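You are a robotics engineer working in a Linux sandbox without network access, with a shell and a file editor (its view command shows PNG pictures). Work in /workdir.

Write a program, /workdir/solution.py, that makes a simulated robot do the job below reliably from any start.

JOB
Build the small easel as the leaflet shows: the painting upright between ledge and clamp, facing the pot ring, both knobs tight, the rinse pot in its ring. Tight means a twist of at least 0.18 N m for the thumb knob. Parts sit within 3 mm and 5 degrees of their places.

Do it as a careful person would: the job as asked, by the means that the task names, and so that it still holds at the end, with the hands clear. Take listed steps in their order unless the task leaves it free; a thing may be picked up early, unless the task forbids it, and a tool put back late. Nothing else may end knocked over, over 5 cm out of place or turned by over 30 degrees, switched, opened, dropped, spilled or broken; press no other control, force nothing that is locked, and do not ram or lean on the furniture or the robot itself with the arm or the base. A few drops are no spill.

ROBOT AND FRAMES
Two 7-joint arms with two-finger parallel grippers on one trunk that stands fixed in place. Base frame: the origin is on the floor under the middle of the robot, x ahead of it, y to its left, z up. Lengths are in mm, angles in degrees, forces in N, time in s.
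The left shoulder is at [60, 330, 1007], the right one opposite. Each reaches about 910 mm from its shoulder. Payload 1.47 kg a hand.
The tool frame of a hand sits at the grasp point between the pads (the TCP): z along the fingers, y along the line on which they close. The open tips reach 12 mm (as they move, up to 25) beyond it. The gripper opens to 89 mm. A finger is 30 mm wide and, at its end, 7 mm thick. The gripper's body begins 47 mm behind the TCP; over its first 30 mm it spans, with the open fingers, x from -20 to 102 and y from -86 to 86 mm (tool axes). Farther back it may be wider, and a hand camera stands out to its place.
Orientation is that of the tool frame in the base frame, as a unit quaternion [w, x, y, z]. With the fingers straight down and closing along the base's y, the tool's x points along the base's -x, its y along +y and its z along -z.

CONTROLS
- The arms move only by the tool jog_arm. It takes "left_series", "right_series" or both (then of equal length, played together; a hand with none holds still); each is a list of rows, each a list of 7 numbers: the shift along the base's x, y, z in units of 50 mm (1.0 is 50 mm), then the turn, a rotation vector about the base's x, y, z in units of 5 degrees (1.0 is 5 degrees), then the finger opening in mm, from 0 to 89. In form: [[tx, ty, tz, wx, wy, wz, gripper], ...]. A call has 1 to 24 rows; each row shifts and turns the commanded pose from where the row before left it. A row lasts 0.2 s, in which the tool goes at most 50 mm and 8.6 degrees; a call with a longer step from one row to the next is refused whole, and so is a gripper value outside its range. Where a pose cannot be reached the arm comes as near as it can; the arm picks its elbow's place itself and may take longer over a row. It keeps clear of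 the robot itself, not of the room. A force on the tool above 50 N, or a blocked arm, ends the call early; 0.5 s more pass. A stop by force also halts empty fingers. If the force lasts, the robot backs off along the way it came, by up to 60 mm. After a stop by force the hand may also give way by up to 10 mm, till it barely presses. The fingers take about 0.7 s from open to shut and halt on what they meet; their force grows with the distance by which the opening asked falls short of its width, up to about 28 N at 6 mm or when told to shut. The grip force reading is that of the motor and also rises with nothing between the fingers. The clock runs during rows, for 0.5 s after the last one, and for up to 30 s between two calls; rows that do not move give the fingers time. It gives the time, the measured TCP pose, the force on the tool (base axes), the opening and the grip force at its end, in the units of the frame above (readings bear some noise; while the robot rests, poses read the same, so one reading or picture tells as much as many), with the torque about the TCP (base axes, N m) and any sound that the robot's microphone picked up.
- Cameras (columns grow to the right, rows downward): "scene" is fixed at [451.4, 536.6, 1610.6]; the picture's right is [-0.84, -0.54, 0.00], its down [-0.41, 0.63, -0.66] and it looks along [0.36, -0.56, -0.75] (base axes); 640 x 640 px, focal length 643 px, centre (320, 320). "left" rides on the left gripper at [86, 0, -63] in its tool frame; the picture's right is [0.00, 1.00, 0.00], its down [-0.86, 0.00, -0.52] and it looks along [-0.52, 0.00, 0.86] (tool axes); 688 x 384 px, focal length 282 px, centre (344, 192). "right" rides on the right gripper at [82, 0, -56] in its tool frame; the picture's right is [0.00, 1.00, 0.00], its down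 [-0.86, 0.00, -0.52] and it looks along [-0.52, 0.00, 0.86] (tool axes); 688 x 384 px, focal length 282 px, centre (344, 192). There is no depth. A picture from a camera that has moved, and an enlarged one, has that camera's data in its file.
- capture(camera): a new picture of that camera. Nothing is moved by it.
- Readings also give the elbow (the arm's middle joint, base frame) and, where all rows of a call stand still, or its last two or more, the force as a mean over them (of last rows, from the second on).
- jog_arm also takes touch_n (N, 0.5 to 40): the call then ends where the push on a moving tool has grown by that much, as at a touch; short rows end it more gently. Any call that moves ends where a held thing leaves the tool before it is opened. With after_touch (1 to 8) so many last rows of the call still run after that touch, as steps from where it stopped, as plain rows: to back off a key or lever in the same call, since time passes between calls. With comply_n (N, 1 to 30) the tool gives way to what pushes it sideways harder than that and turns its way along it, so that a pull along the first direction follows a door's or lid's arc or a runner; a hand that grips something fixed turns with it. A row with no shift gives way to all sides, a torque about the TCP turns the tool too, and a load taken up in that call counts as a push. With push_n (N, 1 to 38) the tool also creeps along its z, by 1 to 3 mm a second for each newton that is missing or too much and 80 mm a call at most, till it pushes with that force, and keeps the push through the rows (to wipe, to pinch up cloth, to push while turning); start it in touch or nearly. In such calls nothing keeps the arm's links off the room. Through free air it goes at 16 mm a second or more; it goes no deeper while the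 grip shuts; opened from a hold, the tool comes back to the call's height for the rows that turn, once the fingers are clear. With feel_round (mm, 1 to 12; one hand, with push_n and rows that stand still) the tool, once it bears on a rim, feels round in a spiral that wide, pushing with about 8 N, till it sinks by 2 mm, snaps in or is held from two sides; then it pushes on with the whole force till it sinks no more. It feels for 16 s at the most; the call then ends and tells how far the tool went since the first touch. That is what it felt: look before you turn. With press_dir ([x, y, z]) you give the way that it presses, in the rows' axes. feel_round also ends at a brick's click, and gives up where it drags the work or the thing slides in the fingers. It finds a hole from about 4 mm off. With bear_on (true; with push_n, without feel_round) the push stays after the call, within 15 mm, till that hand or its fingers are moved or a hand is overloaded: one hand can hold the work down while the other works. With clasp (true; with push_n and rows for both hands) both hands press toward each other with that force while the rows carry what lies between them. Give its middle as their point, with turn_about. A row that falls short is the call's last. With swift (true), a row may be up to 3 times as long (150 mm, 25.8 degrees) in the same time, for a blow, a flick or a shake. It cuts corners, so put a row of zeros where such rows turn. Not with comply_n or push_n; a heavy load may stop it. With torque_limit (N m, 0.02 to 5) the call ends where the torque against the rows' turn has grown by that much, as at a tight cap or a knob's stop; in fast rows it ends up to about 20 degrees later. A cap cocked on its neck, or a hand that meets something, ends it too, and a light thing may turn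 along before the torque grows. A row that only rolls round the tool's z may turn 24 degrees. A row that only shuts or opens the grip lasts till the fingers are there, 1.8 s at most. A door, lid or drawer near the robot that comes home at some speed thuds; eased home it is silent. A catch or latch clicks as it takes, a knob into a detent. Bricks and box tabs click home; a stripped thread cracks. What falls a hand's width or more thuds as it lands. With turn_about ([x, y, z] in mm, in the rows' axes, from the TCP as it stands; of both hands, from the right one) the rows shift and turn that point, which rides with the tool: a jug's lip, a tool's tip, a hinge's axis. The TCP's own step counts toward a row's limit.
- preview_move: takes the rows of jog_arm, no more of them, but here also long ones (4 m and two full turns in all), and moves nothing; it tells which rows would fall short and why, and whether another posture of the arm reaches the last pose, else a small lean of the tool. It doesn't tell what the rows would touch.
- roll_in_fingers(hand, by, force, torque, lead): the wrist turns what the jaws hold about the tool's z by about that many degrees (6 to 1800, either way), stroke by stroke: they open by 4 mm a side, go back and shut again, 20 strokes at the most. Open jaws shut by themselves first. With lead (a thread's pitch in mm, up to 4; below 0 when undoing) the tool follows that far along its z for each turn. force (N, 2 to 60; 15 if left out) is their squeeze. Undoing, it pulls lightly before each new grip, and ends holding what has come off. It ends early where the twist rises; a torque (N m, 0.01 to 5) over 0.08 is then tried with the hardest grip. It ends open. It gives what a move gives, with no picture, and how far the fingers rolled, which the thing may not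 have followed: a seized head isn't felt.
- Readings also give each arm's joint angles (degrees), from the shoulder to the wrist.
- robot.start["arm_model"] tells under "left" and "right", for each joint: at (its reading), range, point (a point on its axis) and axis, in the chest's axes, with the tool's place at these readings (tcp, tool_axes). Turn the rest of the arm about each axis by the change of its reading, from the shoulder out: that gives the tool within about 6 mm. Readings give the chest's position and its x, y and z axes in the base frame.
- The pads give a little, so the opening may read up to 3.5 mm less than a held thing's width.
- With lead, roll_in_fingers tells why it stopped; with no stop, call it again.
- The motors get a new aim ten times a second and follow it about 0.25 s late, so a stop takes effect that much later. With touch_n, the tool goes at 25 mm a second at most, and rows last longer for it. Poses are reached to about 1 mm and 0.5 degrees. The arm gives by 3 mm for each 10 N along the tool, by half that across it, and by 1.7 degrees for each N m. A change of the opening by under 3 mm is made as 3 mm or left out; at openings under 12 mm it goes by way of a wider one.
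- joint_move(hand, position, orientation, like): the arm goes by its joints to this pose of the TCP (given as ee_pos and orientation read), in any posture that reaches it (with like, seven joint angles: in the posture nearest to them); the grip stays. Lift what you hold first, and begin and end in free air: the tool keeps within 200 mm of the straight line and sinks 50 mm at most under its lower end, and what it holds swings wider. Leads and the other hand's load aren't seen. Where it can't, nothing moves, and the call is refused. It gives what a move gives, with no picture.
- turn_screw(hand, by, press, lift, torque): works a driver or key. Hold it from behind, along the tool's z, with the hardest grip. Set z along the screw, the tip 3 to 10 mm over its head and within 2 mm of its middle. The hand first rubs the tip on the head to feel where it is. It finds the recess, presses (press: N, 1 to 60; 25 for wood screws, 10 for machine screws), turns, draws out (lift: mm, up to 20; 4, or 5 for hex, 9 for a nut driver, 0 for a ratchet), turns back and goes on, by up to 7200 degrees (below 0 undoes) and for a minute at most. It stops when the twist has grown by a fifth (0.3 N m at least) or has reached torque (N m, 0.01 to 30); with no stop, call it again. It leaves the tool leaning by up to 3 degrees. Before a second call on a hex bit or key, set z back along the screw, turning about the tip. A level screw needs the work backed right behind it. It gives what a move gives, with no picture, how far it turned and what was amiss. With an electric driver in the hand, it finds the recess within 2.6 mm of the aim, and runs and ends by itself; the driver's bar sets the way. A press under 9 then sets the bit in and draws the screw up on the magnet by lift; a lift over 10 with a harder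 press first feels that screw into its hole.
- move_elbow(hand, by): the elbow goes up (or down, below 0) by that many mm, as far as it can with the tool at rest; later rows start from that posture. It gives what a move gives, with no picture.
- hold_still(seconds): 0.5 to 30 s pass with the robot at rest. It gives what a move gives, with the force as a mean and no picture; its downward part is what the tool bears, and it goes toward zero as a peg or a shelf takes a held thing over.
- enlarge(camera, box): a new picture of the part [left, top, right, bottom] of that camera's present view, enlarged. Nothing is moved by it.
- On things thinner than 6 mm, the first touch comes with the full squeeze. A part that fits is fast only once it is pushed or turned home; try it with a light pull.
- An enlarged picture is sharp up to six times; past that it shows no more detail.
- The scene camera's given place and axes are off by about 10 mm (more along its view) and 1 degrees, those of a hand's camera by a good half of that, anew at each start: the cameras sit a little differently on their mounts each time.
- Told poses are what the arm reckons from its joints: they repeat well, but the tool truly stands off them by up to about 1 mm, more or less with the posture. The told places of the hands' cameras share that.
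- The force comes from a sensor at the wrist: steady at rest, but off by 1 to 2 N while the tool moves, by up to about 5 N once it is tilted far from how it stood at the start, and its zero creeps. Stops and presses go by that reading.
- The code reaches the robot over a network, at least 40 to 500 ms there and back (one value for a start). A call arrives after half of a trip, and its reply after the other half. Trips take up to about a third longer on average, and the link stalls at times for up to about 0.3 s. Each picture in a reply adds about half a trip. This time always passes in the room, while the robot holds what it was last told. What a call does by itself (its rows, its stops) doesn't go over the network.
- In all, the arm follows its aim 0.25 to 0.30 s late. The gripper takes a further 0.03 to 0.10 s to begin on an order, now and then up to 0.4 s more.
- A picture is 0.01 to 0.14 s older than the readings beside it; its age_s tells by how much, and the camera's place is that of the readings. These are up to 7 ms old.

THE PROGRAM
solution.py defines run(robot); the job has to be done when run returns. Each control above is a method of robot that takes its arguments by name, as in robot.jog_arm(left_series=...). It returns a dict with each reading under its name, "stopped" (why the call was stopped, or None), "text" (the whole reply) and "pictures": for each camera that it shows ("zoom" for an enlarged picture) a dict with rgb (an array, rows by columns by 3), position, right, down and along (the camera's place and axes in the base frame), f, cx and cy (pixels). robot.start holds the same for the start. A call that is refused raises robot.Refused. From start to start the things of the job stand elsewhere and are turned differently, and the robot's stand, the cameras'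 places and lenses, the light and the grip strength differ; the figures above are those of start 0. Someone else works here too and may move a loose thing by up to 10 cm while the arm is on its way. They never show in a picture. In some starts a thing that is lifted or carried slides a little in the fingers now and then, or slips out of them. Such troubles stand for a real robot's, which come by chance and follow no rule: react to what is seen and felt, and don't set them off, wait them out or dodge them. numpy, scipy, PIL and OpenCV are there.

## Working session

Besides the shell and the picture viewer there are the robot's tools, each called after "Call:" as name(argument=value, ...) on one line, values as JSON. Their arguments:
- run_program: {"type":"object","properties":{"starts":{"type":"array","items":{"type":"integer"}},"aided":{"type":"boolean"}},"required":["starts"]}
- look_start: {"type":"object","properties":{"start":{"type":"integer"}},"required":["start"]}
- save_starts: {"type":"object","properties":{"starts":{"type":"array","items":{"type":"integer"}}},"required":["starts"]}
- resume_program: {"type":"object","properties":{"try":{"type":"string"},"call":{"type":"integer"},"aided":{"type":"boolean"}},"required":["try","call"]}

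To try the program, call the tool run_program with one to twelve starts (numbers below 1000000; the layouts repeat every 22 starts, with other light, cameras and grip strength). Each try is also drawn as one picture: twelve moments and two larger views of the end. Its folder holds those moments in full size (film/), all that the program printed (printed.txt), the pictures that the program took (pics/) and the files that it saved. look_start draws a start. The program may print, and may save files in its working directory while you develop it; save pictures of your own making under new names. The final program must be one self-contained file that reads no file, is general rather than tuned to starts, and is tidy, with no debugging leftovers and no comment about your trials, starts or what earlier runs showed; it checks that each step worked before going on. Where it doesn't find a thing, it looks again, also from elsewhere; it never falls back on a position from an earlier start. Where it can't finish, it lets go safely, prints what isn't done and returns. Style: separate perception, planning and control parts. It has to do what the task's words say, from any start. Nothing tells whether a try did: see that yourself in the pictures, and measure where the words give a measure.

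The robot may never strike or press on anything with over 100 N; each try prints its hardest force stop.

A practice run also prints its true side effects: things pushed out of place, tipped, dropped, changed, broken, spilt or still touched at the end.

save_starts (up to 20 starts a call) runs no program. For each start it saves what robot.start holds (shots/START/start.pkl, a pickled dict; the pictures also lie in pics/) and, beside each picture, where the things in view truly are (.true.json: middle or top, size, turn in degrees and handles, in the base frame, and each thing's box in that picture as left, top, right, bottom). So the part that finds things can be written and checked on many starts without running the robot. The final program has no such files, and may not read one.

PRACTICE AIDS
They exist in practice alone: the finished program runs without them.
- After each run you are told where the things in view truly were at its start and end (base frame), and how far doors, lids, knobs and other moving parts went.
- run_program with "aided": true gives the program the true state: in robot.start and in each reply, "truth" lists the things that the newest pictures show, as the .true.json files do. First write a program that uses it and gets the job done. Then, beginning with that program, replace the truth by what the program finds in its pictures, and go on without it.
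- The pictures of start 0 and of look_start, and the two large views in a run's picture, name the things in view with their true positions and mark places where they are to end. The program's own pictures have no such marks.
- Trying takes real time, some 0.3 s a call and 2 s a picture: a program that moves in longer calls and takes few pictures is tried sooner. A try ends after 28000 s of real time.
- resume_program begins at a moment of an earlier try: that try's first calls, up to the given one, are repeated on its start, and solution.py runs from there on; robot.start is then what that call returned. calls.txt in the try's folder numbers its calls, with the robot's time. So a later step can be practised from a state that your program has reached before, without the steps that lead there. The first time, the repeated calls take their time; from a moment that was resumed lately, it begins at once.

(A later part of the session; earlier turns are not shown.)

```bash
cd /workdir/dev; cat src/00_head.py src/10_parts.py src/20_robot.py src/25_world.py
```

```text
"""Builds the small easel: masts, spacers, ledge, painting, clamp, head rail, knobs, rinse pot.

Sections: geometry and part models, robot model, perception, planning, control, the job.
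Lengths are in mm, angles in degrees, and a pose is a 4 x 4 matrix in the robot's base frame.
"""
import itertools
from collections import namedtuple

import cv2
import numpy as np
from scipy.sparse.csgraph import dijkstra
from scipy.spatial.transform import Rotation


class Trouble(Exception):
    """A step did not go as planned; it may be tried again."""


# ======================================================================================
# Geometry
# ======================================================================================
X, Y, Z = np.eye(3)
inv, norm = np.linalg.inv, np.linalg.norm


def unit(v):
    v = np.asarray(v, float)
    return v / np.maximum(norm(v, axis=-1, keepdims=True), 1e-12)


def pose(p=(0, 0, 0), R=np.eye(3)):
    T = np.eye(4)
    T[:3, :3], T[:3, 3] = R, p
    return T


def shift(x=0., y=0., z=0.):
    return pose((x, y, z))


def twist(v):
    """Pose from a shift and a rotation vector."""
    return pose(v[:3], Rotation.from_rotvec(np.radians(v[3:6])).as_matrix())


def turn(axis, angle):
    return twist(np.r_[0, 0, 0, unit(axis) * angle])


def apply(T, points):
    return np.asarray(points, float) @ T[:3, :3].T + T[:3, 3]


def frame(p, y, z):
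    """Pose at p with the given z axis and its y axis as near to y as can be."""
    z = unit(z)
    x = unit(np.cross(y, z))
    return pose(p, np.array([x, np.cross(z, x), z]).T)


def step_between(A, B):
    """Shift and rotation vector, in base axes, that lead from pose A to pose B."""
    spin = Rotation.from_matrix(B[:3, :3] @ A[:3, :3].T).as_rotvec()
    return np.r_[B[:3, 3] - A[:3, 3], np.degrees(spin)]


def apart(A, B):
    """Distance and angle between two poses."""
    d = step_between(A, B)
    return norm(d[:3]), norm(d[3:])


def blend(A, B, t):
    d = step_between(A, B) * t
    return pose(A[:3, 3] + d[:3], twist(d)[:3, :3] @ A[:3, :3])


def heading(angle):
    return np.array([np.cos(np.radians(angle)), np.sin(np.radians(angle)), 0.])


def yaw_of(v):
    return np.degrees(np.arctan2(v[1], v[0]))


def box(lo, hi, T=np.eye(4)):
    """A box as its middle pose and half sizes."""
    lo, hi = np.asarray(lo, float), np.asarray(hi, float)
    return T @ pose((lo + hi) / 2), np.abs(hi - lo) / 2


def box_distances(points, boxes):
    """Signed distances of points (..., 3) from each of the boxes: (..., boxes)."""
    R = np.concatenate([T[:3, :3] for T, _ in boxes], axis=1)
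    offset = np.concatenate([T[:3, 3] @ T[:3, :3] for T, _ in boxes])
    d = np.abs(points @ R - offset) - np.concatenate([half for _, half in boxes])
    a, b, c = d[..., 0::3], d[..., 1::3], d[..., 2::3]
    outside = np.sqrt(np.maximum(a, 0) ** 2 + np.maximum(b, 0) ** 2 + np.maximum(c, 0) ** 2)
    return outside + np.minimum(np.maximum(np.maximum(a, b), c), 0)


def hidden(points, eye, boxes, balls=()):
    """Which of the points (n, 3) have a box or a ball between themselves and the eye."""
    rays = eye - points
    covered = np.zeros(len(points), bool)
    if len(boxes):
        R = np.concatenate([T[:3, :3] for T, _ in boxes], axis=1)
        start = points @ R - np.concatenate([T[:3, 3] @ T[:3, :3] for T, _ in boxes])
        half, pace = np.concatenate([half for _, half in boxes]) - .4, rays @ R + 1e-9
        ends = np.array([(-half - start) / pace, (half - start) / pace])
        ends = ends.reshape(2, len(points), len(boxes), 3)
        enters, leaves = ends.min(0).max(-1), ends.max(0).min(-1)
        covered |= (np.maximum(enters, 0) < np.minimum(leaves, 1)).any(1)
    if len(balls):
        to_ball, away = balls[:, :3] - eye, -unit(rays)
        along = away @ to_ball.T
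        covered |= (((to_ball ** 2).sum(1) - along ** 2 < balls[:, 3] ** 2) & (along > 0)
                    & (along < norm(rays, axis=1)[:, None])).any(1)
    return covered


def fill_with_balls(boxes, largest=14.):
    """Balls (x, y, z, radius) that roughly fill the boxes."""
    balls = []
    for T, half in boxes:
        r = np.clip(half.min(), 4., largest)
        spans = [np.linspace(-max(h - r, 0), max(h - r, 0), int(np.ceil(max(h - r, 0) / r)) + 1)
                 for h in half]
        centres = apply(T, list(itertools.product(*spans)))
        balls.append(np.c_[centres, np.full(len(centres), r)])
    return np.concatenate(balls)


def carried(T, balls):
    """Balls moved by one pose or by a stack of poses."""
    centres = balls[:, :3] @ np.swapaxes(T[..., :3, :3], -1, -2) + T[..., None, :3, 3]
    return np.concatenate([centres, np.broadcast_to(balls[:, 3:], centres.shape[:-1] + (1,))], -1)


def moved(T, v):
    """Poses (..., 4, 4) shifted by vectors (..., 3) in base axes."""
    T = T + np.zeros(np.shape(v)[:-1] + (4, 4))
    T[..., :3, 3] += v
    return T


def clearance(balls, boxes):
    """The least gap between balls (..., n, 4) and the boxes."""
    centres = balls[..., :3].reshape(-1, 3)
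    lo, hi = centres.min(0, initial=1e4), centres.max(0, initial=-1e4)
    near = [(T, half) for T, half in boxes
            if norm(np.clip(T[:3, 3], lo, hi) - T[:3, 3]) < norm(half) + 150] or boxes[:1]
    return (box_distances(balls[..., :3], near).min(-1) - balls[..., 3]).min(-1)


def gap_between(balls, others):
    """The least gap between balls (..., n, 4) and other balls (m, 4)."""
    a, b = balls[..., :3], others[:, :3]
    square = (a * a).sum(-1)[..., None] - 2 * a @ b.T + (b * b).sum(-1)
    return (np.sqrt(np.maximum(square, 0)) - balls[..., 3:] - others[:, 3]).min((-1, -2))


# ======================================================================================
# Part models
# ======================================================================================
TABLE_Z = 740.
MAST_X = 55.            # the masts stand this far to either side of the easel's middle
MAST_WOOD, MAST_TIP = 239., 261.                # from a mast's foot to its shoulder and stud's tip
HEIGHTS = dict(spacer=34., ledge=60., painting=74., clamp=198., rail=239., knob=253.)   # likewise
MAST_FRAME = shift(0, 23, 54) @ turn(X, -10)    # top of the socket block; z along the masts
MAST_PLAY = .9          # a mast sags back by this angle in its socket
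RING = shift(70, -56, 16)                       # floor of the pot ring
RING_GRIPS = [(axis, 57, [apply(RING, (0, 0, 8))]) for axis in (X, Y)]
STAND_FOOT = 8.         # the painting stands this high above the table
LEAFLET_LEAN = 30.
# Lit faces against the table's colour: mean and spread of log brightness, red/green, blue/green.
PAINTS = dict(table=((-.03, 0, 0), (.22, .07, .11)), light=((.25, -.03, .04), (.13, .06, .09)),
              dark=((-.75, .27, -.2), (.33, .1, .17)), black=((-1.2, .06, .12), (.5, .11, .12)),
              green=((-.6, -.9, .17), (.3, .28, .12)), white=((.3, -.17, .25), (.33, .08, .12)),
              red=((-1.2, 1.5, -.3), (.7, .6, .5)), linen=((-.4, -.08, .15), (.5, .1, .14)),
              brass=((0, -.05, -.4), (.5, .12, .7)))
UPRIGHT_PAINTS = ("red", "linen")       # the painting's front and back; they are seen in the shade


class Shape:
    """A rigid part in its own frame: boxes that bound it, and samples of its edges and faces.

    An edge sample is a row of: point, tangent, the normals of the two faces that meet there, and
    for the outline of a drum its signed radius. A face sample is: point, normal, paint.
    """

    def __init__(self):
        self.boxes = []         # bound the part
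        self.solids = []        # lie within it, and so hide its own edges
        self.edges = np.zeros((0, 13))
        self.skin = np.zeros((0, 7))
        self.grips = []         # closing axis, width, points that the pads may be set on
        self.same = [np.eye(4)]     # turns that leave the part as it is

    @property
    def round(self):
        return len(self.same) > 8

    def add_edge(self, a, b, n1, n2, spacing=6., radius=0.):
        a, b = np.asarray(a, float), np.asarray(b, float)
        n = int(np.clip(norm(b - a) / spacing, 2, 24))
        points = a + np.outer((np.arange(n) + 1) / (n + 1), b - a)
        rest = np.tile(np.r_[unit(b - a), unit(n1), unit(n2), radius], (n, 1))
        self.edges = np.vstack([self.edges, np.c_[points, rest]])

    def add_skin(self, points, normal, paint):
        rows = [np.r_[point, normal, list(PAINTS).index(paint)] for point in points]
        self.skin = np.vstack([self.skin, rows])

    def add_box(self, lo, hi, paint, T=np.eye(4), spacing=6., skip=lambda middle: False):
        self.boxes.append(box(lo, hi, T))
        self.solids.append(self.boxes[-1])
        ends = np.array([lo, hi], float)
        for k, i, j in ((0, 1, 2), (1, 2, 0), (2, 0, 1)):
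            for si, sj in itertools.product((0, 1), repeat=2):
                a = ends.copy()
                a[:, i], a[:, j] = ends[si, i], ends[sj, j]
                if not skip(a.mean(0)):
                    self.add_edge(*apply(T, a), T[:3, i] * (2 * si - 1), T[:3, j] * (2 * sj - 1),
                                  spacing)
        counts = np.round((ends[1] - ends[0]) / (5 * spacing)).astype(int)
        for k, side in itertools.product(range(3), (0, 1)):
            spans = [np.linspace(a, b, 2 * n + 1)[1::2] for a, b, n in zip(*ends, counts)]
            spans[k] = [ends[side, k]]
            if paint and all(len(span) for span in spans):
                self.add_skin(apply(T, list(itertools.product(*spans))), T[:3, k] * (2 * side - 1),
                              paint)

    def add_rectangle(self, middle, width, depth, up=1, T=np.eye(4), spacing=3.5):
        """The rim of a hole, or a label, in a face that looks up or down."""
        corners = apply(T, np.add(middle, np.array(
            [[-1, -1, 0], [1, -1, 0], [1, 1, 0], [-1, 1, 0]]) * [width / 2, depth / 2, 0]))
        for k in range(4):
            self.add_edge(corners[k - 1], corners[k], T[:3, 2] * up, T[:3, 2] * up, spacing)

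    def add_circle(self, middle, radius, up=1, outer=False, n=24):
        for angle in np.arange(n) * 360 / n:
            d = heading(angle)
            row = np.r_[middle + radius * d, np.cross(Z, d), Z * up, d if outer else Z * up, 0]
            self.edges = np.vstack([self.edges, row])

    def add_drum(self, radius, bottom, top, paint, rims=(-1, 1), spacing=3.):
        self.boxes.append(box((-radius, -radius, bottom), (radius, radius, top)))
        self.solids.append(box(*np.array([[-1, -1, 0], [1, 1, 0]]) * radius * .7
                               + [Z * bottom, Z * top]))
        for side in (-1, 1):
            self.add_edge(Z * bottom, Z * top, 0 * Z, 0 * Z, spacing, side * radius)
            if side in rims:
                self.add_circle(Z * (top if side > 0 else bottom), radius, side, True,
                                int(np.clip(2 * radius, 8, 32)))
        for d in [heading(angle) for angle in range(0, 360, 45)] if paint else []:
            self.add_skin([radius * d + Z * (bottom + top) / 2], d, paint)

    def finish(self, *turns):
        """Completes the shape; the turns are the ways it lies on a table, the usual one first."""
        corners = np.concatenate([apply(T, half * list(itertools.product((-1, 1), repeat=3)))
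                                  for T, half in self.boxes])
        self.middle = (corners.min(0) + corners.max(0)) / 2
        self.radius = norm(corners - self.middle, axis=1).max()
        self.rests = []
        for T in (turns or (np.eye(4),)):
            middle = apply(T, self.middle)
            self.rests.append(shift(-middle[0], -middle[1], -apply(T, corners)[:, 2].min()) @ T)
        self.balls = fill_with_balls(self.boxes)
        return self

    def rest_like(self, T):
        """The number of the way of lying that is nearest to the pose T."""
        return int(np.argmax([max((T @ S)[2, :3] @ rest[2, :3] for S in self.same)
                              for rest in self.rests]))


def flat(T):
    """The pose on the table that is nearest to T."""
    return shift(*T[:2, 3], TABLE_Z) @ turn(Z, yaw_of(T[:, 0]))


def spins(n):
    return [turn(Z, 360 * k / n) for k in range(n)]


def base_shape():
    s = Shape()
    s.add_box((-119.6, -92.1, 0), (119.6, 92.1, 15), None, spacing=10, skip=lambda m: m[2] < 10)
    s.add_box((-85, -20, -33), (85, 20, 0), "light", MAST_FRAME, skip=lambda m: m[2] < -30)
    for side in (-1, 1):
        s.add_rectangle((side * MAST_X, 0, 0), 16.5, 16.5, T=MAST_FRAME)
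    s.add_rectangle((-50, -56, 16.3), 90.5, 30.5, spacing=6)
    for radius in (25.6, 29):
        s.add_circle(apply(RING, (0, 0, 12)), radius)
    s.boxes.append(box((-29, -29, 0), (29, 29, 12), RING))
    s.add_skin([(x, y, 16) for x in (-107, -55, 15, 108) for y in (-82, -22, 80)], Z, "dark")
    s.add_skin([(x, -47, 16) for x in (-80, -60, -40, -20)], Z, "white")
    s.grips = [(MAST_FRAME[:3, 1], 40, [apply(MAST_FRAME, (x, 0, -12)) for x in (0, -25, 25)])]
    return s.finish()


def stud_shape(s):
    s.add_drum(2.9, MAST_WOOD, MAST_TIP, None, rims=(1,), spacing=1.5)
    return s


def mast_shape():
    s = Shape()
    s.add_box((-8, -8, 6), (8, 8, MAST_WOOD - 6), "light", spacing=5,
              skip=lambda m: abs(m[2] - MAST_WOOD / 2) > 9)
    for T in spins(4):
        side, beside = T[:3, 0], T[:3, 1]
        for z, up in ((0, -1), (MAST_WOOD, 1)):
            end, slope = 6 * side + z * Z, side + Z * up / 3
            s.add_edge(end - 6 * beside, end + 6 * beside, Z * up, slope, spacing=2)
            s.add_edge(end + 6 * beside, end + 2 * side + 8 * beside - 6 * up * Z,
                       slope, beside + Z * up / 3)
    s.solids.append(box((-6, -6, 0), (6, 6, MAST_WOOD)))
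    s.boxes = [box((-8, -8, 0), (8, 8, MAST_WOOD))]
    stud_shape(s)
    s.grips = [(axis, 16, [Z * z for z in (130, 110, 90, 150)]) for axis in (X, Y)]
    s.same = spins(4)
    return s.finish(turn(Y, 90))


def spacer_shape():
    s = Shape()
    s.add_box((-13.9, -13.9, 0), (13.9, 13.9, 26), "black", spacing=3)
    s.add_rectangle((0, 0, 26), 17.6, 17.6)
    s.add_rectangle((0, 0, 0), 17.6, 17.6, -1)
    s.grips = [(axis, 28, [Z * 13]) for axis in (X, Y)]
    s.same = spins(4) + [T @ shift(z=26) @ turn(X, 180) for T in spins(4)]
    return s.finish(np.eye(4), turn(X, 90))


def ledge_shape():
    s = Shape()
    s.add_box((-110, -34, 0), (110, 18, 14), "light", skip=lambda m: m[1] < -33 and m[2] > 13)
    s.add_box((-110, -34, 14), (110, -29.5, 21), None, skip=lambda m: m[2] < 15)
    for side, (z, up) in itertools.product((-1, 1), ((0, -1), (14, 1))):
        s.add_rectangle((side * MAST_X, 0, z), 18, 18, up, spacing=2.5)
    s.grips = [(Y, 52, [np.array([x, -8, 7]) for x in (0, -40, 40, -80, 80, -92, 92)])]
    return s.finish(np.eye(4), turn(X, 180), turn(X, 90), turn(X, -90))


def clamp_shape():
    s = Shape()
    s.add_box((-80, -32.7, 0), (80, 17.8, 20), "green", skip=lambda m: m[2] < 1 and abs(m[0]) > 70)
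    for side in (-1, 1):
        s.add_rectangle((side * MAST_X, 0, 20), 18, 18, spacing=2.5)
< truncated lines 352-381 >
..., -72, 72)])]
    return s.finish(np.eye(4), turn(X, -90), turn(X, 90))


def stand_shape():
    s = Shape()
    s.add_box((-60, -35, 0), (60, 35, 8), "dark")
    for side in (-1, 1):
        s.add_box((-60, min(side * 9.5, side * 21), 8), (60, max(side * 9.5, side * 21), 40), "dark",
                  skip=lambda m: m[2] < 9)
    s.same = spins(2)
    return s.finish()


def knob_shape():
    s = Shape()
    s.add_drum(14.4, 5, 18, "black")
    s.add_drum(9, 0, 5, None, rims=(-1,))
    s.add_circle(0 * Z, 3, -1, n=6)
    round_about = np.array([heading(angle) for angle in range(0, 360, 45)])
    s.add_skin(np.vstack([10 * round_about, 5 * round_about[::2]]) + Z * 18, Z, "black")
    s.add_skin(12 * round_about + Z * 5, -Z, "black")
    s.add_skin(6 * round_about[::2], -Z, "brass")
    s.grips = [(heading(a), 29, [Z * 12]) for a in np.arange(0, 180, 22.5)]
    s.same = spins(16)
    return s.finish(np.eye(4), turn(X, 180), turn(X, 90))


def pot_shape():
    s = Shape()
    s.add_drum(23.5, 2, 50, "white", spacing=5)
    s.boxes = [box((-23.5, -23.5, 0), (23.5, 23.5, 50))]
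    s.add_circle(Z * 50, 20.5)
    round_about = np.array([heading(angle) for angle in range(0, 360, 30)])
    s.add_skin(np.vstack([22 * round_about, 15 * round_about[::2]]) + Z * 50, Z, "white")
    s.add_skin(15 * round_about, -Z, "white")
    s.grips = [(heading(a), 47, [Z * 36]) for a in np.arange(0, 180, 22.5)]
    s.same = spins(16)
    return s.finish(np.eye(4), turn(X, 180), turn(X, 90))


def leaflet_shape():
    s = Shape()
    board = turn(X, -LEAFLET_LEAN)
    s.add_box((-210, 0, 0), (210, 2, 302), None, board, spacing=15, skip=lambda m: m[1] > .5)
    s.add_skin(apply(board, [(x, 0, z) for x in range(-180, 181, 45) for z in (30, 130, 230, 280)]),
               -board[:3, 1], "white")
    s.boxes.append(box((-210, 0, 70), (210, 40, 302), board))
    return s.finish()


SHAPES = dict(base=base_shape(), mast=mast_shape(), spacer=spacer_shape(), ledge=ledge_shape(),
              painting=painting_shape(), stand=stand_shape(), clamp=clamp_shape(),
              rail=rail_shape(), knob=knob_shape(), pot=pot_shape(), leaflet=leaflet_shape())
SQUEEZED_PAINTING = painting_shape(11.)     # the canvas gives in the grip
STUD = stud_shape(Shape())
END_FOR_END = shift(z=MAST_WOOD) @ turn(X, 180)     # turns a mast round
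KIT = (["clamp", "ledge", "painting"], ["mast", "mast", "rail", "pot"],
       ["spacer", "spacer", "knob", "knob"])    # from the easiest to find to the hardest


class Thing:
    """One part and where it is believed to be."""

    def __init__(self, kind, T, shape=None):
        self.kind, self.shape, self.T = kind, shape or SHAPES[kind], T
        self.place = None       # the number of its seat, once it is mounted

    @property
    def mounted(self):
        return self.place is not None

    @property
    def middle(self):
        return apply(self.T, self.shape.middle)

    def boxes(self, T=None):
        T = self.T if T is None else T
        return [(T @ B, half) for B, half in self.shape.boxes]


def as_one(thing, things, eyes):
    """A thing whose shape takes in all of the things, as far as most of the eyes see them."""
    s = Shape()
    for other in things:
        T, part = inv(thing.T) @ other.T, other.shape
        edges, R = part.edges[part.edges[:, 12] == 0], T[:3, :3].T
        directions = (edges[:, 3:12].reshape(-1, 3) @ R).reshape(-1, 9)
        s.edges = np.vstack([s.edges, np.c_[apply(T, edges[:, :3]), directions, edges[:, 12]]])
        s.skin = np.vstack([s.skin, np.c_[apply(T, part.skin[:, :3]), part.skin[:, 3:6] @ R, part.skin[:, 6]]])
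        s.boxes += other.boxes(T)
        s.solids += [(T @ B, half) for B, half in part.solids]
    s.edges, s.skin = (
        rows[np.mean([hidden(rows[:, :3], eye, s.solids) for eye in apply(inv(thing.T), eyes)], 0) < .5]
        for rows in (s.edges, s.skin))
    return Thing(thing.kind, thing.T, s.finish())

# ======================================================================================
# Robot model: kinematics and the room that an arm takes up
# ======================================================================================
HANDS = ("left", "right")
OTHER = dict(left="right", right="left")
JOINT_LOW = np.array([-175, -116, -175, -3, -175, -42, -175.])
JOINT_HIGH = np.array([175, 118, 175, 181, 175, 178, 175.])
EASY_LOW = np.array([-100, -42, -90, 40, -150, -70, -150.])      # postures that are preferred
EASY_HIGH = np.array([100, 85, 90, 145, 150, 105, 150.])
LINKS = np.array([[0, 0, 0], [0, 0, 293], [52.5, 0, 0], [-77.5, 0, 342.5], [0, 0, 0],
                  [-76, 0, 97], [0, 0, 149.8]])
LINK_BALLS = np.array([     # joint, place in its frame, radius; the links bow to one side
    [1, 0, 0, 0, 70], [1, 0, 30, 100, 70], [1, 0, 0, 215, 68], [3, 0, -15, 0, 66], [3, 0, 75, 0, 54],
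    [3, -25, 85, 55, 42], [3, -55, 65, 115, 42], [3, -77, -5, 105, 52], [3, -77, 10, 160, 52],
    [4, 0, 0, -135, 52], [4, 0, 50, -90, 38], [4, 0, 70, -45, 34], [4, 0, 50, 0, 50],
    [5, 0, -22, 0, 54], [5, -60, 0, 0, 52]])
TOOL_AXES = np.diag([-1., -1, 1])
FULL_GAP = 89.


def about(axis, radians):
    """Rotation matrices about the y (1) or z (2) axis."""
    i, j = (axis + 1) % 3, (axis + 2) % 3
    R = np.zeros(np.shape(radians) + (3, 3))
    R[..., i, i] = R[..., j, j] = np.cos(radians)
    R[..., j, i] = np.sin(radians)
    R[..., i, j] = -R[..., j, i]
    R[..., axis, axis] = 1
    return R


def finger_tip(gap):
    """How far the finger tips reach beyond the TCP at this opening."""
    return np.sqrt(55. ** 2 - (gap / 2 - 9) ** 2) - 30


def finger_boxes(gap):
    tip, y = finger_tip(gap), gap / 2
    return [box((-x, side * y0, z0), (x, side * y1, z1)) for side in (-1, 1)
            for x, y0, y1, z0, z1 in ((16, y, y + 7, tip - 42, tip),
                                      (10, y + 7, y + 14, tip - 42, tip - 9),
                                      (16, y + 2, y + 24, -55, tip - 40),
                                      (8, y + 20, max(y + 44, 60), -85, tip - 50))]


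class Arm:
    """One arm with its hand and camera: its model and its last known state."""

    def __init__(self, name, model, chest, lens):
        self.name = name
        self.shoulder = np.add(chest, model["point"][0])
        self.sense = np.sign(model["axis"][0][2])    # the arms are mirror images
        self.told_lens = lens       # camera pose in the tool frame, as told
        self.lens_error = np.eye(4)
        self.q = self.T = self.force = None
        self.gap = FULL_GAP
        self.held = self.in_hand = self.held_gap = None     # a thing, its pose in the tool frame

    @property
    def lens(self):
        return self.told_lens @ self.lens_error

    def lost_hold(self):
        """Whether the fingers have shut past the width of what they held."""
        return self.held is not None and self.gap < self.held_gap - 4

    def forward(self, q):
        """Tool poses, and the joints' points and frames, for joint angles (..., 7)."""
        q = np.radians(q)
        R, p = np.eye(3), np.broadcast_to(self.shoulder, q.shape[:-1] + (3,))
        points, frames = [], []
        for j in range(7):
            R = R @ (about(1, q[..., j]) if j % 2 else about(2, self.sense * q[..., j]))
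            points.append(p)
            frames.append(R)
            p = p + R @ LINKS[j]
        T = np.zeros(q.shape[:-1] + (4, 4))
        T[..., :3, :3], T[..., :3, 3], T[..., 3, 3] = R @ TOOL_AXES, p, 1
        return T, np.stack(points, -2), np.stack(frames, -3)

    def inverse(self, T):
        """Postures that reach the tool pose T, one set for each angle of the last joint."""
        q7 = np.radians(np.arange(-170, 171, 2.5))
        R6 = T[:3, :3] @ TOOL_AXES @ about(2, -self.sense * q7)
        reach = T[:3, 3] - R6 @ (LINKS[5] + LINKS[6]) - self.shoulder
        upper, fore = LINKS[1] + LINKS[2], LINKS[3]
        bend = ((reach ** 2).sum(1) - upper @ upper - fore @ fore) / (2 * norm(upper) * norm(fore))
        ok = np.abs(bend) < 1
        q7, R6, reach = q7[ok], R6[ok], reach[ok]
        q4 = np.arccos(bend[ok]) + np.arctan2(upper[0], upper[2]) - np.arctan2(fore[0], fore[2])
        in6 = np.einsum("nij,ni->nj", R6, reach)
        lean = (about(1, -q4) @ upper + fore)[:, 2] / np.hypot(in6[:, 0], in6[:, 2])
        found = []
        for wrist, shoulder in itertools.product((1, -1), repeat=2):
            q6 = np.arctan2(-in6[:, 0], in6[:, 2]) + wrist * np.arccos(np.clip(lean, -1, 1))
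            R5 = R6 @ about(1, -q6)
            in5 = np.einsum("nij,ni->nj", R5, reach)
            q5 = np.arctan2(in5[:, 1], -in5[:, 0])
            R3 = R5 @ about(2, -q5) @ about(1, -q4)
            q1 = np.arctan2(shoulder * R3[:, 1, 2], shoulder * R3[:, 0, 2])
            q2 = shoulder * np.arccos(np.clip(R3[:, 2, 2], -1, 1))
            q3 = np.arctan2(shoulder * R3[:, 2, 1], -shoulder * R3[:, 2, 0])
            s = self.sense
            q = np.degrees(np.stack([s * q1, q2, s * q3, q4, s * q5, q6, q7], 1))
            q[:, 5] = (q[:, 5] + 180) % 360 - 180
            found.append(q[(np.abs(lean) <= 1) & ((q > JOINT_LOW) & (q < JOINT_HIGH)).all(1)])
        return np.concatenate(found)

    def follow(self, q, goal, rounds=4):
        """Moves postures (n, 7) by the least change to a nearby pose; also tells which arrive."""
        for k in range(rounds + 1):
            T, points, frames = self.forward(q)
            D = goal[:3, :3] @ T[:, :3, :3].transpose(0, 2, 1)
            spin = (D - D.transpose(0, 2, 1))[:, (2, 0, 1), (1, 2, 0)] / 2
            error = np.c_[(goal[:3, 3] - T[:, :3, 3]) / 300, spin]
            if k == rounds:
                return q, norm(error, axis=1) < .004
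            axes = np.stack([frames[:, j, :, 1] if j % 2 else self.sense * frames[:, j, :, 2]
                             for j in range(7)], 1)
            J = np.concatenate([np.cross(axes, T[:, None, :3, 3] - points) / 300, axes], 2)
            gain = np.linalg.solve(J.transpose(0, 2, 1) @ J + 1e-3 * np.eye(6), error[..., None])
            q = q + np.degrees(J @ gain)[..., 0]

    def hand_balls(self, gap):
        """Balls (x, y, z, radius) that cover the hand, in the tool frame."""
        tip, y = finger_tip(gap), gap / 2
        balls = []
        for s in (-1, 1):
            balls += [(x, s * (y + 3.5), tip - z, 3.5)
                      for x in (-12.5, -4, 4, 12.5) for z in (3.5, 12, 22, 34)]
            balls += [(x, s * (y + 8), tip - z, 6) for x in (-5, 5) for z in (15, 26)]
            balls += [(0, s * (y + 14), tip - 46, 16), (0, s * (y + 28), tip - 62, 14),
                      (0, s * max(y + 30, 46), -68, 13), (0, s * 26, -70, 25),
                      (0, s * 20, -98, 31), (0, s * 12, -130, 39), (0, s * 12, -168, 42)]
            balls += [(13 * s, v, -57, 10) for v in (-40, -20, 0, 20, 40)]
            balls += [(-42, 7 * s, z, 14) for z in (-94, -112)]
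        camera = apply(self.lens, (0, 0, -20))
        balls += [(*camera, 22), (0, 0, -205, 46), (0, 0, -240, 52)]
        balls += [(*(camera + t * (np.array([35, 0, -125]) - camera)), 9) for t in (.4, .6, .8)]
        return np.array(balls, float)

    def link_balls(self, q):
        """Balls (..., n, 4) that cover the arm from the shoulder to the wrist."""
        _, points, frames = self.forward(q)
        joint, offset = LINK_BALLS[:, 0].astype(int), LINK_BALLS[:, 1:4] * [1, -self.sense, 1]
        centres = points[..., joint, :] + (frames[..., joint, :, :] @ offset[..., None])[..., 0]
        radii = np.broadcast_to(LINK_BALLS[:, 4:], centres.shape[:-1] + (1,))
        return np.concatenate([centres, radii], -1)

    def load_balls(self):
        """The hand and what it holds, in the tool frame."""
        hand = self.hand_balls(self.gap)
        return np.vstack([hand, carried(self.in_hand, self.held.shape.balls)]) if self.held else hand

    def balls(self):
        """The arm, its hand and what it holds, where they now are."""
        return np.vstack([self.link_balls(self.q), carried(self.T, self.load_balls())])


class World:
    """What the program believes about the arms, the table and the things on it."""

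    def __init__(self, arms):
        self.arms = arms
        self.things = []
        self.table_edge = 480.
        self.unseen = [box((470, -700, TABLE_Z), (1500, 600, TABLE_Z + 150)),
                       box((790, -700, TABLE_Z), (1500, 600, TABLE_Z + 300))]
        self.lens_errors = {camera: np.eye(4) for camera in HANDS + ("scene",)}
        self.table_colours = {}

    def all(self, kind):
        return [thing for thing in self.things if thing.kind == kind]

    def one(self, kind):
        return self.all(kind)[0]

    def seated(self, kind, number):
        return next((thing for thing in self.all(kind) if thing.place == number), None)

    def standing(self, without=()):
        """The things that no hand holds."""
        held = [arm.held for arm in self.arms.values()]
        return [thing for thing in self.things if thing not in held and thing not in without]

    def going_with(self, thing):
        """A thing and those that move along when it is pushed."""
        if thing.kind == "base":
            return [other for other in self.things if other.mounted or other is thing]
        stands = self.all("stand") if thing.kind == "painting" else []
        return [thing] + [stand for stand in stands if norm(stand.middle - thing.middle) < 80]

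    def missing(self):
        """The kinds of the kit's parts that are not found, in the kit's groups."""
        groups = [[kind for k, kind in enumerate(kinds) if kinds[:k + 1].count(kind) > len(self.all(kind))]
                  for kinds in KIT]
        return [kinds for kinds in groups if kinds]

    def boxes(self, without=()):
        """Boxes round all that a hand has to keep off."""
        table = box((self.table_edge - 15, -1000, TABLE_Z - 300), (1500, 1000, TABLE_Z))
        trunk = box((-250, -420, 0), (150, 420, 980))
        bounds = [box((-250, -1000, 0), (1500, -670, 2000)), box((400, 650, 0), (1500, 1000, 1100))]
        things = [b for thing in self.standing(without) for b in thing.boxes()]
        return [table, trunk] + bounds + self.unseen + things

    def solids(self, without=()):
        """Boxes that can hide a thing from a camera."""
        return [(thing.T @ B, half) for thing in self.things if thing not in without
                for B, half in thing.shape.solids]

    def robot_screens(self, camera):
        """Boxes and balls for the parts of the robot that can block a camera's view."""
        boxes, balls = [], []
        for arm in self.arms.values():
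            boxes += [(arm.T @ B, half + 1) for B, half in finger_boxes(arm.gap)]
            body = arm.hand_balls(arm.gap)
            body = body[(body[:, 2] < -50) & ((body[:, 0] < 30) | (arm.name != camera))]
            balls += [carried(arm.T, body), arm.link_balls(arm.q) + [0, 0, 0, 12]]
        return boxes, np.vstack(balls)
```

```bash
cd /workdir/dev; cat src/30_perception.py src/32_search.py
```

```text
# ======================================================================================
# Perception: part models are matched to the edges and colours in the pictures
# ======================================================================================
class Freedom:
    """An unknown small shift and turn, with the size that each of its six parts may have."""

    def __init__(self, *sizes):
        self.sizes, self.x = np.maximum(sizes, 1e-3), np.zeros(6)


class Posed:
    """A pose that rides on freedoms; each acts in the axes of the frame given with it."""

    def __init__(self, T, *links):
        self.first, self.links = T, list(links)

    @property
    def T(self):
        T = self.first
        for freedom, F in self.links:
            T = F @ twist(freedom.x) @ inv(F) @ T
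        return T


class Model(Posed):
    """A thing whose pose is being fitted."""

    def __init__(self, thing, *links):
        super().__init__(thing.T, *links)
        self.thing, self.shape = thing, thing.shape


def on_table(thing, shift_size, turn_size):
    """A model that may slide and turn on the table."""
    return Model(thing, (Freedom(shift_size, shift_size, .3, .2, .2, turn_size), pose(thing.middle)))


def camera_pose(picture):
    u, _, vt = np.linalg.svd(np.array([picture["right"], picture["down"], picture["along"]]).T)
    return pose(picture["position"], u @ vt)


class View(Posed):
    """A picture, its camera's pose, and what of the robot was in the way."""

    def __init__(self, picture, camera, world):
        self.camera, self.told = camera, camera_pose(picture)
        super().__init__(self.told @ world.lens_errors[camera])
        self.rgb = np.asarray(picture["rgb"], np.float32)
        self.size = np.array(self.rgb.shape[1::-1])
        self.f, self.centre = picture["f"], np.array([picture["cx"], picture["cy"]]) - .5
        self.image = cv2.GaussianBlur(np.sqrt(self.rgb + 8), (0, 0), .8)
        self.boxes, self.balls = world.robot_screens(camera)
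        self.table_colour = world.table_colours.get(camera)
        self.depth = max(self.told[2, 3] - TABLE_Z, 200)    # of what is looked at
        self.maps = {}

    def project(self, points):
        """Pixels of points in the base frame, and their depths."""
        T = self.T
        local = (points - T[:3, 3]) @ T[:3, :3]
        depth = np.maximum(local[..., 2], 1.)
        return local[..., :2] / depth[..., None] * self.f + self.centre, depth

    def shows(self, points, border=3):
        pixels, depth = self.project(points)
        return (depth > 20) & ((pixels > border) & (pixels < self.size - 1 - border)).all(-1)

    def read(self, maps, layer, pixels):
        u, v = np.moveaxis(np.clip(pixels + .5, 0, self.size - 1).astype(int), -1, 0)
        return maps[layer, v, u]

    def measure_table(self):
        """The table's colour in this picture, or None if it shows too little of it."""
        points = np.mgrid[500:900:8, -550:450:8, TABLE_Z:TABLE_Z + 1].reshape(3, -1).T
        points = points[self.shows(points)]
        points = points[~hidden(points, self.T[:3, 3], self.boxes, self.balls)]
        if len(points) < 900:
            return None
        colours = self.read(self.rgb[None], 0, self.project(points)[0])
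        level = colours.sum(1)
        return np.median(colours[level > np.percentile(level, 25)], 0)

    def tints(self):
        ratio = np.log((cv2.GaussianBlur(self.rgb, (0, 0), 1.2) / self.table_colour) + .06) - .06
        return ratio @ np.array([[1 / 3, 1, 0], [1 / 3, -1, -1], [1 / 3, 0, 1]], np.float32)

    def paint_maps(self):
        """For each paint, how well each pixel goes with it."""
        if "paint" not in self.maps:
            tints = self.tints()
            misfit = np.array([(((tints - mean) / spread) ** 2).sum(-1)
                               for mean, spread in PAINTS.values()], np.float32)
            likely = (1 + misfit / 6) ** -3
            likely /= likely[:-2].max(0) + .01      # linen and brass rule no other paint out
            self.maps["paint"] = np.minimum(likely, 1).astype(np.float16)
        return self.maps["paint"]

    def edge_maps(self, slack):
        """For eight directions, how strong (0 to 255) an edge lies within `slack` of each pixel."""
        if "edges" not in self.maps:
            gx, gy = (cv2.Sobel(self.image, cv2.CV_32F, k, 1 - k, scale=1 / 8) for k in (1, 0))
            xx, xy, yy = (gx * gx).sum(-1), (gx * gy).sum(-1), (gy * gy).sum(-1)
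            strength = np.clip((np.sqrt(xx + yy) - .06) / .25, 0, 1)
            across = np.arctan2(2 * xy, xx - yy)
            self.maps["edges"] = [(255 * strength * np.maximum(0, -np.cos(across - k * np.pi / 4)) ** 2)
                                  .astype(np.uint8) for k in range(8)]
        slack = min((1, 2, 3, 5, 8, 13), key=lambda size: abs(size - slack))
        if slack not in self.maps:
            disc = cv2.getStructuringElement(cv2.MORPH_ELLIPSE, (slack // 2 * 2 + 1,) * 2)
            self.maps[slack] = np.array([cv2.GaussianBlur(cv2.dilate(m, disc), (0, 0), slack / 2)
                                         for m in self.maps["edges"]])
        return self.maps[slack]

    def is_free(self, pixels):
        """Which pixels lie in the picture and are not taken up by the robot."""
        if "free" not in self.maps:
            v, u = np.mgrid[2:self.size[1]:4, 2:self.size[0]:4]
            rays = np.c_[(np.c_[u.ravel(), v.ravel()] - self.centre) / self.f, np.ones(u.size)]
            T = self.T
            far = T[:3, 3] + unit(rays) @ T[:3, :3].T * self.depth
            free = ~hidden(far, T[:3, 3], self.boxes, self.balls).reshape(u.shape)
            free = cv2.erode(free.astype(np.uint8), np.ones((3, 3), np.uint8))
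            free = cv2.resize(free, tuple(self.size), interpolation=cv2.INTER_NEAREST) > 0
            self.maps["free"] = np.pad(free[2:-2, 2:-2], 2)[None]
        return self.read(self.maps["free"], 0, pixels)


def outline(edges, T, eye):
    """Edge samples for poses (..., 4, 4): their points and tangents, and which face the eye."""
    R = np.swapaxes(T[..., :3, :3], -1, -2)
    to_eye = unit(((eye - T[..., None, :3, 3]) @ T[..., :3, :3]) - edges[:, :3])
    facing = np.maximum((edges[:, 6:9] * to_eye).sum(-1), (edges[:, 9:12] * to_eye).sum(-1)) > .12
    points = edges[:, :3] + edges[:, 12:] * unit(to_eye[..., (1, 0, 2)] * [-1, 1, 0])
    return points @ R + T[..., None, :3, 3], edges[:, 3:6] @ R, facing | (edges[:, 12] != 0)


def solids_of(shape, T):
    return [(T @ B, half) for B, half in shape.solids]


def in_sight(view, shape, T, screens):
    """Which edge samples of a shape at the pose T the view shows."""
    eye = view.T[:3, 3]
    points, _, seen = outline(shape.edges, T, eye)
    seen &= view.shows(points)
    seen[seen] = ~hidden(points[seen], eye, view.boxes + screens + solids_of(shape, T), view.balls)
    return seen


def find_edges(view, points, tangents, reach):
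    """Looks across each sample for an edge within `reach` mm.

    Gives the direction looked in, how many pixels off the edge lies, and how clear it is.
    """
    pixels, depth = view.project(points)
    along = unit(view.project(points + tangents)[0] - pixels)
    across = along[:, ::-1] * [-1, 1]
    span = np.clip(reach * view.f / depth, 2, 40)[:, None]
    steps = np.arange(-int(span.max()) - 2, int(span.max()) + 2.1, .5)
    profile = 0
    for k in (-2, 0, 2):
        at = pixels[:, None] + across[:, None] * steps[:, None] + k * along[:, None]
        profile += cv2.remap(view.image, at.astype(np.float32), None, cv2.INTER_LINEAR,
                             borderMode=cv2.BORDER_REPLICATE) / 3
    slope, steps = norm(profile[:, 2:] - profile[:, :-2], axis=2), steps[1:-1]
    inner = slope[:, 1:-1]
    peaks = (inner >= slope[:, :-2]) & (inner > slope[:, 2:]) & (np.abs(steps[1:-1]) <= span)
    merit = peaks * np.minimum(inner, 1.2) * np.exp(-.85 * (steps[1:-1] / span) ** 2)
    k, row = merit.argmax(1) + 1, np.arange(len(points))
    a, b, c = slope[row, k - 1], slope[row, k], slope[row, k + 1]
    off = steps[k] + np.clip(.25 * (a - c) / np.minimum(a - 2 * b + c, -1e-6), -.5, .5)
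    return across, off, np.clip((b - .12) / .3, 0, 1) * (merit.max(1) > 0)


def fit(views, models, screens=(), reaches=(4, 2.5, 1.5, 1, .8)):
    """Adjusts the freedoms of views and models till the models' edges lie on the pictures' edges.

    Each model gets `seen`, the number of its samples in sight, and `support`, the share of them
    that have an edge; each freedom gets `doubt`, what is left of its sizes.
    """
    freedoms = list({id(f): f for item in [*views, *models] for f, _ in item.links}.values())
    column = {id(f): slice(6 * k, 6 * k + 6) for k, f in enumerate(freedoms)}
    stiffness = np.concatenate([f.sizes for f in freedoms]) ** -2.
    for reach in reaches:
        poses, rows = [model.T for model in models], []
        for model, T in zip(models, poses):
            others = list(screens) + [b for m, P in zip(models, poses) if m is not model
                                      for b in solids_of(m.shape, P)]
            model.seen = model.support = 0
            for view in views:
                seen, C = in_sight(view, model.shape, T, others), view.T
                if not seen.any():
                    continue
                points, tangents, _ = outline(model.shape.edges[seen], T, C[:3, 3])
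                across, off, clear = find_edges(view, points, tangents, reach)
                pixels, depth = view.project(points)
                pull = np.c_[across, -(across * (pixels - view.centre)).sum(1) / view.f] @ C[:3, :3].T
                scale = depth / view.f      # mm to a pixel
                J = np.zeros((len(points), len(stiffness)))
                for sign, links in ((1, model.links), (-1, view.links)):
                    for freedom, F in links:
                        lever = np.radians(np.cross(points - F[:3, 3], pull))
                        J[:, column[id(freedom)]] += sign * np.c_[pull @ F[:3, :3], lever @ F[:3, :3]]
                noise = np.hypot(.25, .4 * scale)
                rows.append(np.c_[J, off * scale, clear, noise])
                model.seen += len(points)
                model.support += (clear * (np.abs(off * scale) < 2.2 * noise)).sum()
            model.support /= max(model.seen, 1)
        if not rows:
            rows = [np.ones((1, len(stiffness) + 3)) * np.r_[0 * stiffness, 0, 0, 1]]
        rows = np.concatenate(rows)
        J, (off, clear, noise) = rows[:, :-3], rows[:, -3:].T
        x, step = np.concatenate([f.x for f in freedoms]), np.zeros(len(stiffness))
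        for _ in range(6):
            width = np.maximum(noise, reach / 4)
            weight = clear / (1 + ((off - J @ step) / width) ** 2) / (6 * noise ** 2)
            information = J.T @ (J * weight[:, None]) + np.diag(stiffness)
            step = np.linalg.solve(information, J.T @ (weight * off) - stiffness * x)
        doubt = np.sqrt(np.diag(np.linalg.inv(information)))
        for freedom in freedoms:
            freedom.x = freedom.x + step[column[id(freedom)]]
            freedom.doubt = doubt[column[id(freedom)]]


def some(rows, most):
    picks = np.linspace(0, len(rows) - 1, min(most, len(rows))).round().astype(int)
    return rows[picks] if isinstance(rows, np.ndarray) else [rows[k] for k in picks]


def paint_match(views, shape, poses, most=40):
    """For poses (n, 4, 4), how well the colours of the shape's lit faces agree with the pictures."""
    skin = shape.skin
    lit = ((skin[:, 3:6] @ poses[0, 2, :3] > .4)
           | np.isin(skin[:, 6], [list(PAINTS).index(paint) for paint in UPRIGHT_PAINTS]))
    skin, R = some(skin[lit], most), poses[:, :3, :3].transpose(0, 2, 1)
    points, normals = skin[:, :3] @ R + poses[:, None, :3, 3], skin[:, 3:6] @ R
    total, count = np.full(len(poses), .3), np.ones(len(poses))
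    for view in views if len(skin) else []:
        pixels = view.project(points)[0]
        seen = view.is_free(pixels) & (((view.T[:3, 3] - points) * normals).sum(-1) > 0)
        total += (view.read(view.paint_maps(), skin[:, 6].astype(int), pixels) * seen).sum(1)
        count += seen.sum(1)
    return total / count


def edge_match(views, samples, poses, slack):
    """For poses (n, 4, 4), how well each view's edge samples lie on edges, to `slack` mm."""
    total, count = np.zeros(len(poses)), np.zeros(len(poses))
    for view, edges in zip(views, samples):
        if len(edges):
            points, tangents, facing = outline(edges, poses, view.T[:3, 3])
            pixels, depth = view.project(points)
            along = view.project(points + tangents)[0] - pixels
            layer = np.round(np.arctan2(along[..., 1], along[..., 0]) * 8 / np.pi).astype(int) % 8
            seen = facing & view.is_free(pixels)
            maps = view.edge_maps(slack * view.f / np.median(depth[:, 0]))
            total += (view.read(maps, layer, pixels) * seen).sum(1) / 255
            count += seen.sum(1)
    return total / (count + .08 * max(map(len, samples)) + 1)


def jittered(poses, axes, pivot, sizes, n, chance):
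    """Each pose and n - 1 others near it, shifted along the axes and turned about its pivot."""
    x = chance.normal(size=(len(poses), n, 6)) * sizes
    x[:, 0] = 0
    x, poses = x.reshape(-1, 6), np.repeat(poses, n, 0)
    spot = poses[:, :3, :3] @ pivot + poses[:, :3, 3] + x[:, :3] @ axes.T
    spin = Rotation.from_rotvec(np.radians(x[:, 3:]) @ axes.T).as_matrix()
    poses[:, :3, :3] = spin @ poses[:, :3, :3]
    poses[:, :3, 3] = spot - poses[:, :3, :3] @ pivot
    return poses


def best_apart(poses, scores, pivot, most, distance):
    """The numbers of the best poses that are not alike."""
    order = np.argsort(-scores)[:40 * most]
    marks = np.c_[poses[order, :3, :3] @ pivot + poses[order, :3, 3],
                  poses[order, :3, :3].reshape(-1, 9) * 25]
    kept, left = [], np.ones(len(order), bool)
    while left.any() and len(kept) < most:
        k = left.argmax()
        kept.append(order[k])
        left &= norm(marks - marks[k], axis=1) > distance
    return kept


def climb(score, poses, axes, pivot, sizes, slack, tries):
    """Improves each of the poses by ever smaller chance steps; gives them with their scores."""
    chance = np.random.default_rng(1)
    for share in (1, .65, .4, .25, .15):
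        near = jittered(poses, axes, pivot, np.multiply(sizes, share), tries, chance)
        scores = score(near, max(slack * share, .8)).reshape(len(poses), tries)
        poses = near[scores.argmax(1) + tries * np.arange(len(poses))]
    return poses, scores.max(1)


def candidates(views, shape, rest, spots, boxes, most):
    """The likeliest poses, best first, of a shape that rests on a spot and beside the boxes."""
    period = 360 / (sum(S[2, 2] > 0 for S in shape.same) if abs(rest[2, 2]) > .99 else 1)
    step = np.clip(900 / shape.radius, 7.5, 22.5)
    upward = shape.edges[(shape.edges[:, 6:9] + shape.edges[:, 9:12]) @ rest[2, :3] > -1.5]

    def score(poses, slack, n=90):
        edges = edge_match(views, [some(upward, n)] * len(views), poses, slack)
        return edges * (.15 + paint_match(views, shape, poses, n // 3))

    kept, scores = [], []
    for yaw in np.arange(0, period - 1, step):
        poses = moved(turn(Z, yaw) @ rest, spots)
        poses = poses[np.argsort(-paint_match(views, shape, poses, 9))[:max(len(spots) // 5, 300)]]
        room = box_distances(carried(poses, some(shape.balls, 7))[..., :3], boxes).min((1, 2))
        kept.append(poses[room > -2])
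        scores.append(score(kept[-1], 7, 44) if len(kept[-1]) else [])
    poses, scores = np.concatenate(kept), np.concatenate(scores)
    if not len(poses):
        return poses
    poses = poses[best_apart(poses, scores, shape.middle, 10 * most, 14)]
    poses, scores = climb(score, poses, np.eye(3), shape.middle, (5, 5, 0, 0, 0, step / 2), 5, 14)
    return poses[best_apart(poses, scores, shape.middle, most, 12)]


Find = namedtuple("Find", "weight quality share thing")
USUAL_WAY, ANY_WAY = slice(1), slice(None)      # which of a part's ways of lying are tried
FOUND = .45     # the least quality, of 1, of a part that counts as seen


def judge(views, model, screens, trust=.7):
    """Fits a model and tells how well it then agrees with the views, and how much they show of it.

    `trust` is what its edges count for where its colours are wrong, as they are in a shadow.
    """
    fit(views, [model], screens, (3, 2, 1.2))
    paint = paint_match(views, model.shape, model.T[None])[0]
    quality = model.support * min(1, trust + .85 * paint) * model.seen / (model.seen + 8)
    share = model.seen / len(model.shape.edges)
    return Find((quality - .3) * share, quality, share, Thing(model.thing.kind, model.T))


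def finds(views, kind, spots, known, rests=USUAL_WAY, most=4, shape=None, trust=.3):
    """Where a part may rest on the spots, beside the known things; best first."""
    shape, found = shape or SHAPES[kind], []
    boxes = [box((0, 0, 0), (1, 1, 1))] + [b for thing in known for b in thing.boxes()]
    screens = [b for thing in known for b in solids_of(thing.shape, thing.T)]
    for k, rest in list(enumerate(shape.rests))[rests]:
        level = spots + Z * STAND_FOOT * (kind == "painting" and k == 0)
        for T in candidates(views, shape, rest, level, boxes, most):
            find = judge(views, on_table(Thing(kind, T, shape), 4, 4), screens, trust)
            if not any(overlap(find.thing, other) for other in known):
                found.append(find._replace(weight=find.weight - .04 * bool(k) * find.share))
    return sorted(found, key=lambda find: -find.weight)


def grid(lo, hi, step=9., height=TABLE_Z):
    return np.mgrid[lo[0]:hi[0]:step, lo[1]:hi[1]:step, height:height + 1].reshape(3, -1).T


def onto_plates(spots, things):
    """The spots on the table, with those under a flat thing raised onto it."""
    spots = spots.copy()
    for B, half in (thing.boxes()[0] for thing in things if thing.kind in ("base", "ledge", "clamp")):
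        top = B[2, 3] + np.abs(B[2, :3]) @ half
        if top < TABLE_Z + 25:
            spots[box_distances(spots + Z * 10, [(B, half)])[:, 0] < 0, 2] = top
    return spots


def overlap(a, b):
    """Whether two things would take up the same room."""
    return min(clearance(carried(a.T, a.shape.balls), b.boxes()),
               clearance(carried(b.T, b.shape.balls), a.boxes())) < -4


def search(views, kinds, spots, known, rests=USUAL_WAY):
    """Finds parts of these kinds (a kind is named once for each) that lie beside the known things."""
    wanted, found = list(kinds), []
    while wanted:
        best = [find for kind in dict.fromkeys(wanted)
                for find in finds(views, kind, spots, known + found, rests)[:1]
                if find.quality > FOUND and find.share > .8]
        if not best:
            break
        for find in sorted(best, key=lambda find: -find.weight):
            if not any(overlap(find.thing, other) for other in found):
                wanted.remove(find.thing.kind)
                found.append(find.thing)
    return found


def find_table_edge(views):
    """How far ahead the table begins, where that is farthest."""
    x, y = np.mgrid[380:620:3., -400:201:20.]
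    points = np.stack([x, y, np.full(x.shape, TABLE_Z)], -1)
    total, count = np.zeros(x.shape), np.full(x.shape, .1)
    for view in views:
        pixels = view.project(points)[0]
        seen = view.is_free(pixels)
        total += view.read(view.paint_maps(), list(PAINTS).index("table"), pixels) * seen
        count += seen
    wood = (total / count).mean(1)
    return x[8 + np.argmax([wood[k:k + 8].mean() - wood[k - 8:k].mean() for k in range(8, len(x) - 8)]), 0]


def wobble(view):
    """Lets a view stand a little off its told pose, as a hand's pose does."""
    size = .1 if view.camera == "scene" else 1
    return Freedom(*[.6 * size] * 3, *[.06 * size] * 3), view.first


def fit_lenses(world, views, models, reaches, offsets=None):
    """Fits the models together with how each camera sits on its mount.

    `offsets` are first guesses of how far off each view is, as moves in the base frame.
    """
    lenses = {camera: Freedom(10, 10, 20, 1.2, 1.2, 1.2) for camera in world.lens_errors}
    for view, offset in zip(views, offsets or [np.eye(4)] * len(views)):
        view.first = view.told @ world.lens_errors[view.camera]
        view.links = [(lenses[view.camera], view.first), wobble(view)]
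        view.links[1][0].x = step_between(np.eye(4), inv(view.first) @ offset @ view.first)
    fit(views, models, reaches=reaches)
    for camera, lens in lenses.items():
        world.lens_errors[camera] = world.lens_errors[camera] @ twist(lens.x)
    for hand, arm in world.arms.items():
        arm.lens_error = world.lens_errors[hand]
    for view in views:
        view.first, view.links = view.T, []
    for model in models:
        model.thing.T = model.T


def base_in(view):
    """The base as one view alone shows it, or None."""
    base = finds([view], "base", grid((540, -330), (900, 160), 12), [], most=2)[0].thing
    model = Model(base, (Freedom(20, 20, 20, 2, 2, 2), pose(base.middle)))
    fit([view], [model], reaches=(8, 6, 4, 3, 2, 1.5, 1))
    return Thing("base", model.T) if model.support > .62 and model.seen > 120 else None


def calibrate(world, views):
    """Finds the base, and from it how the cameras sit; None if the views do not agree on it."""
    found = [(view, base_in(view)) for view in views]
    found = [(view, base) for view, base in found if base]
    if any(sum(view.camera == hand for view, _ in found) < 2 for hand in HANDS):
        return None
    middles = np.array([base.middle for _, base in found])
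    typical = found[norm(middles - np.median(middles, 0), axis=1).argmin()][1].T
    base = Thing("base", flat(typical))
    found = [(view, own) for view, own in found if apart(own.T, base.T)[1] < 8]
    model = on_table(base, 20, 4)
    fit_lenses(world, [view for view, _ in found], [model], (1.5, 1.5, 1, 1),
               [base.T @ inv(own.T) for _, own in found])
    for view in views:
        view.first = view.told @ world.lens_errors[view.camera]
    return base if model.support > .6 else None
```

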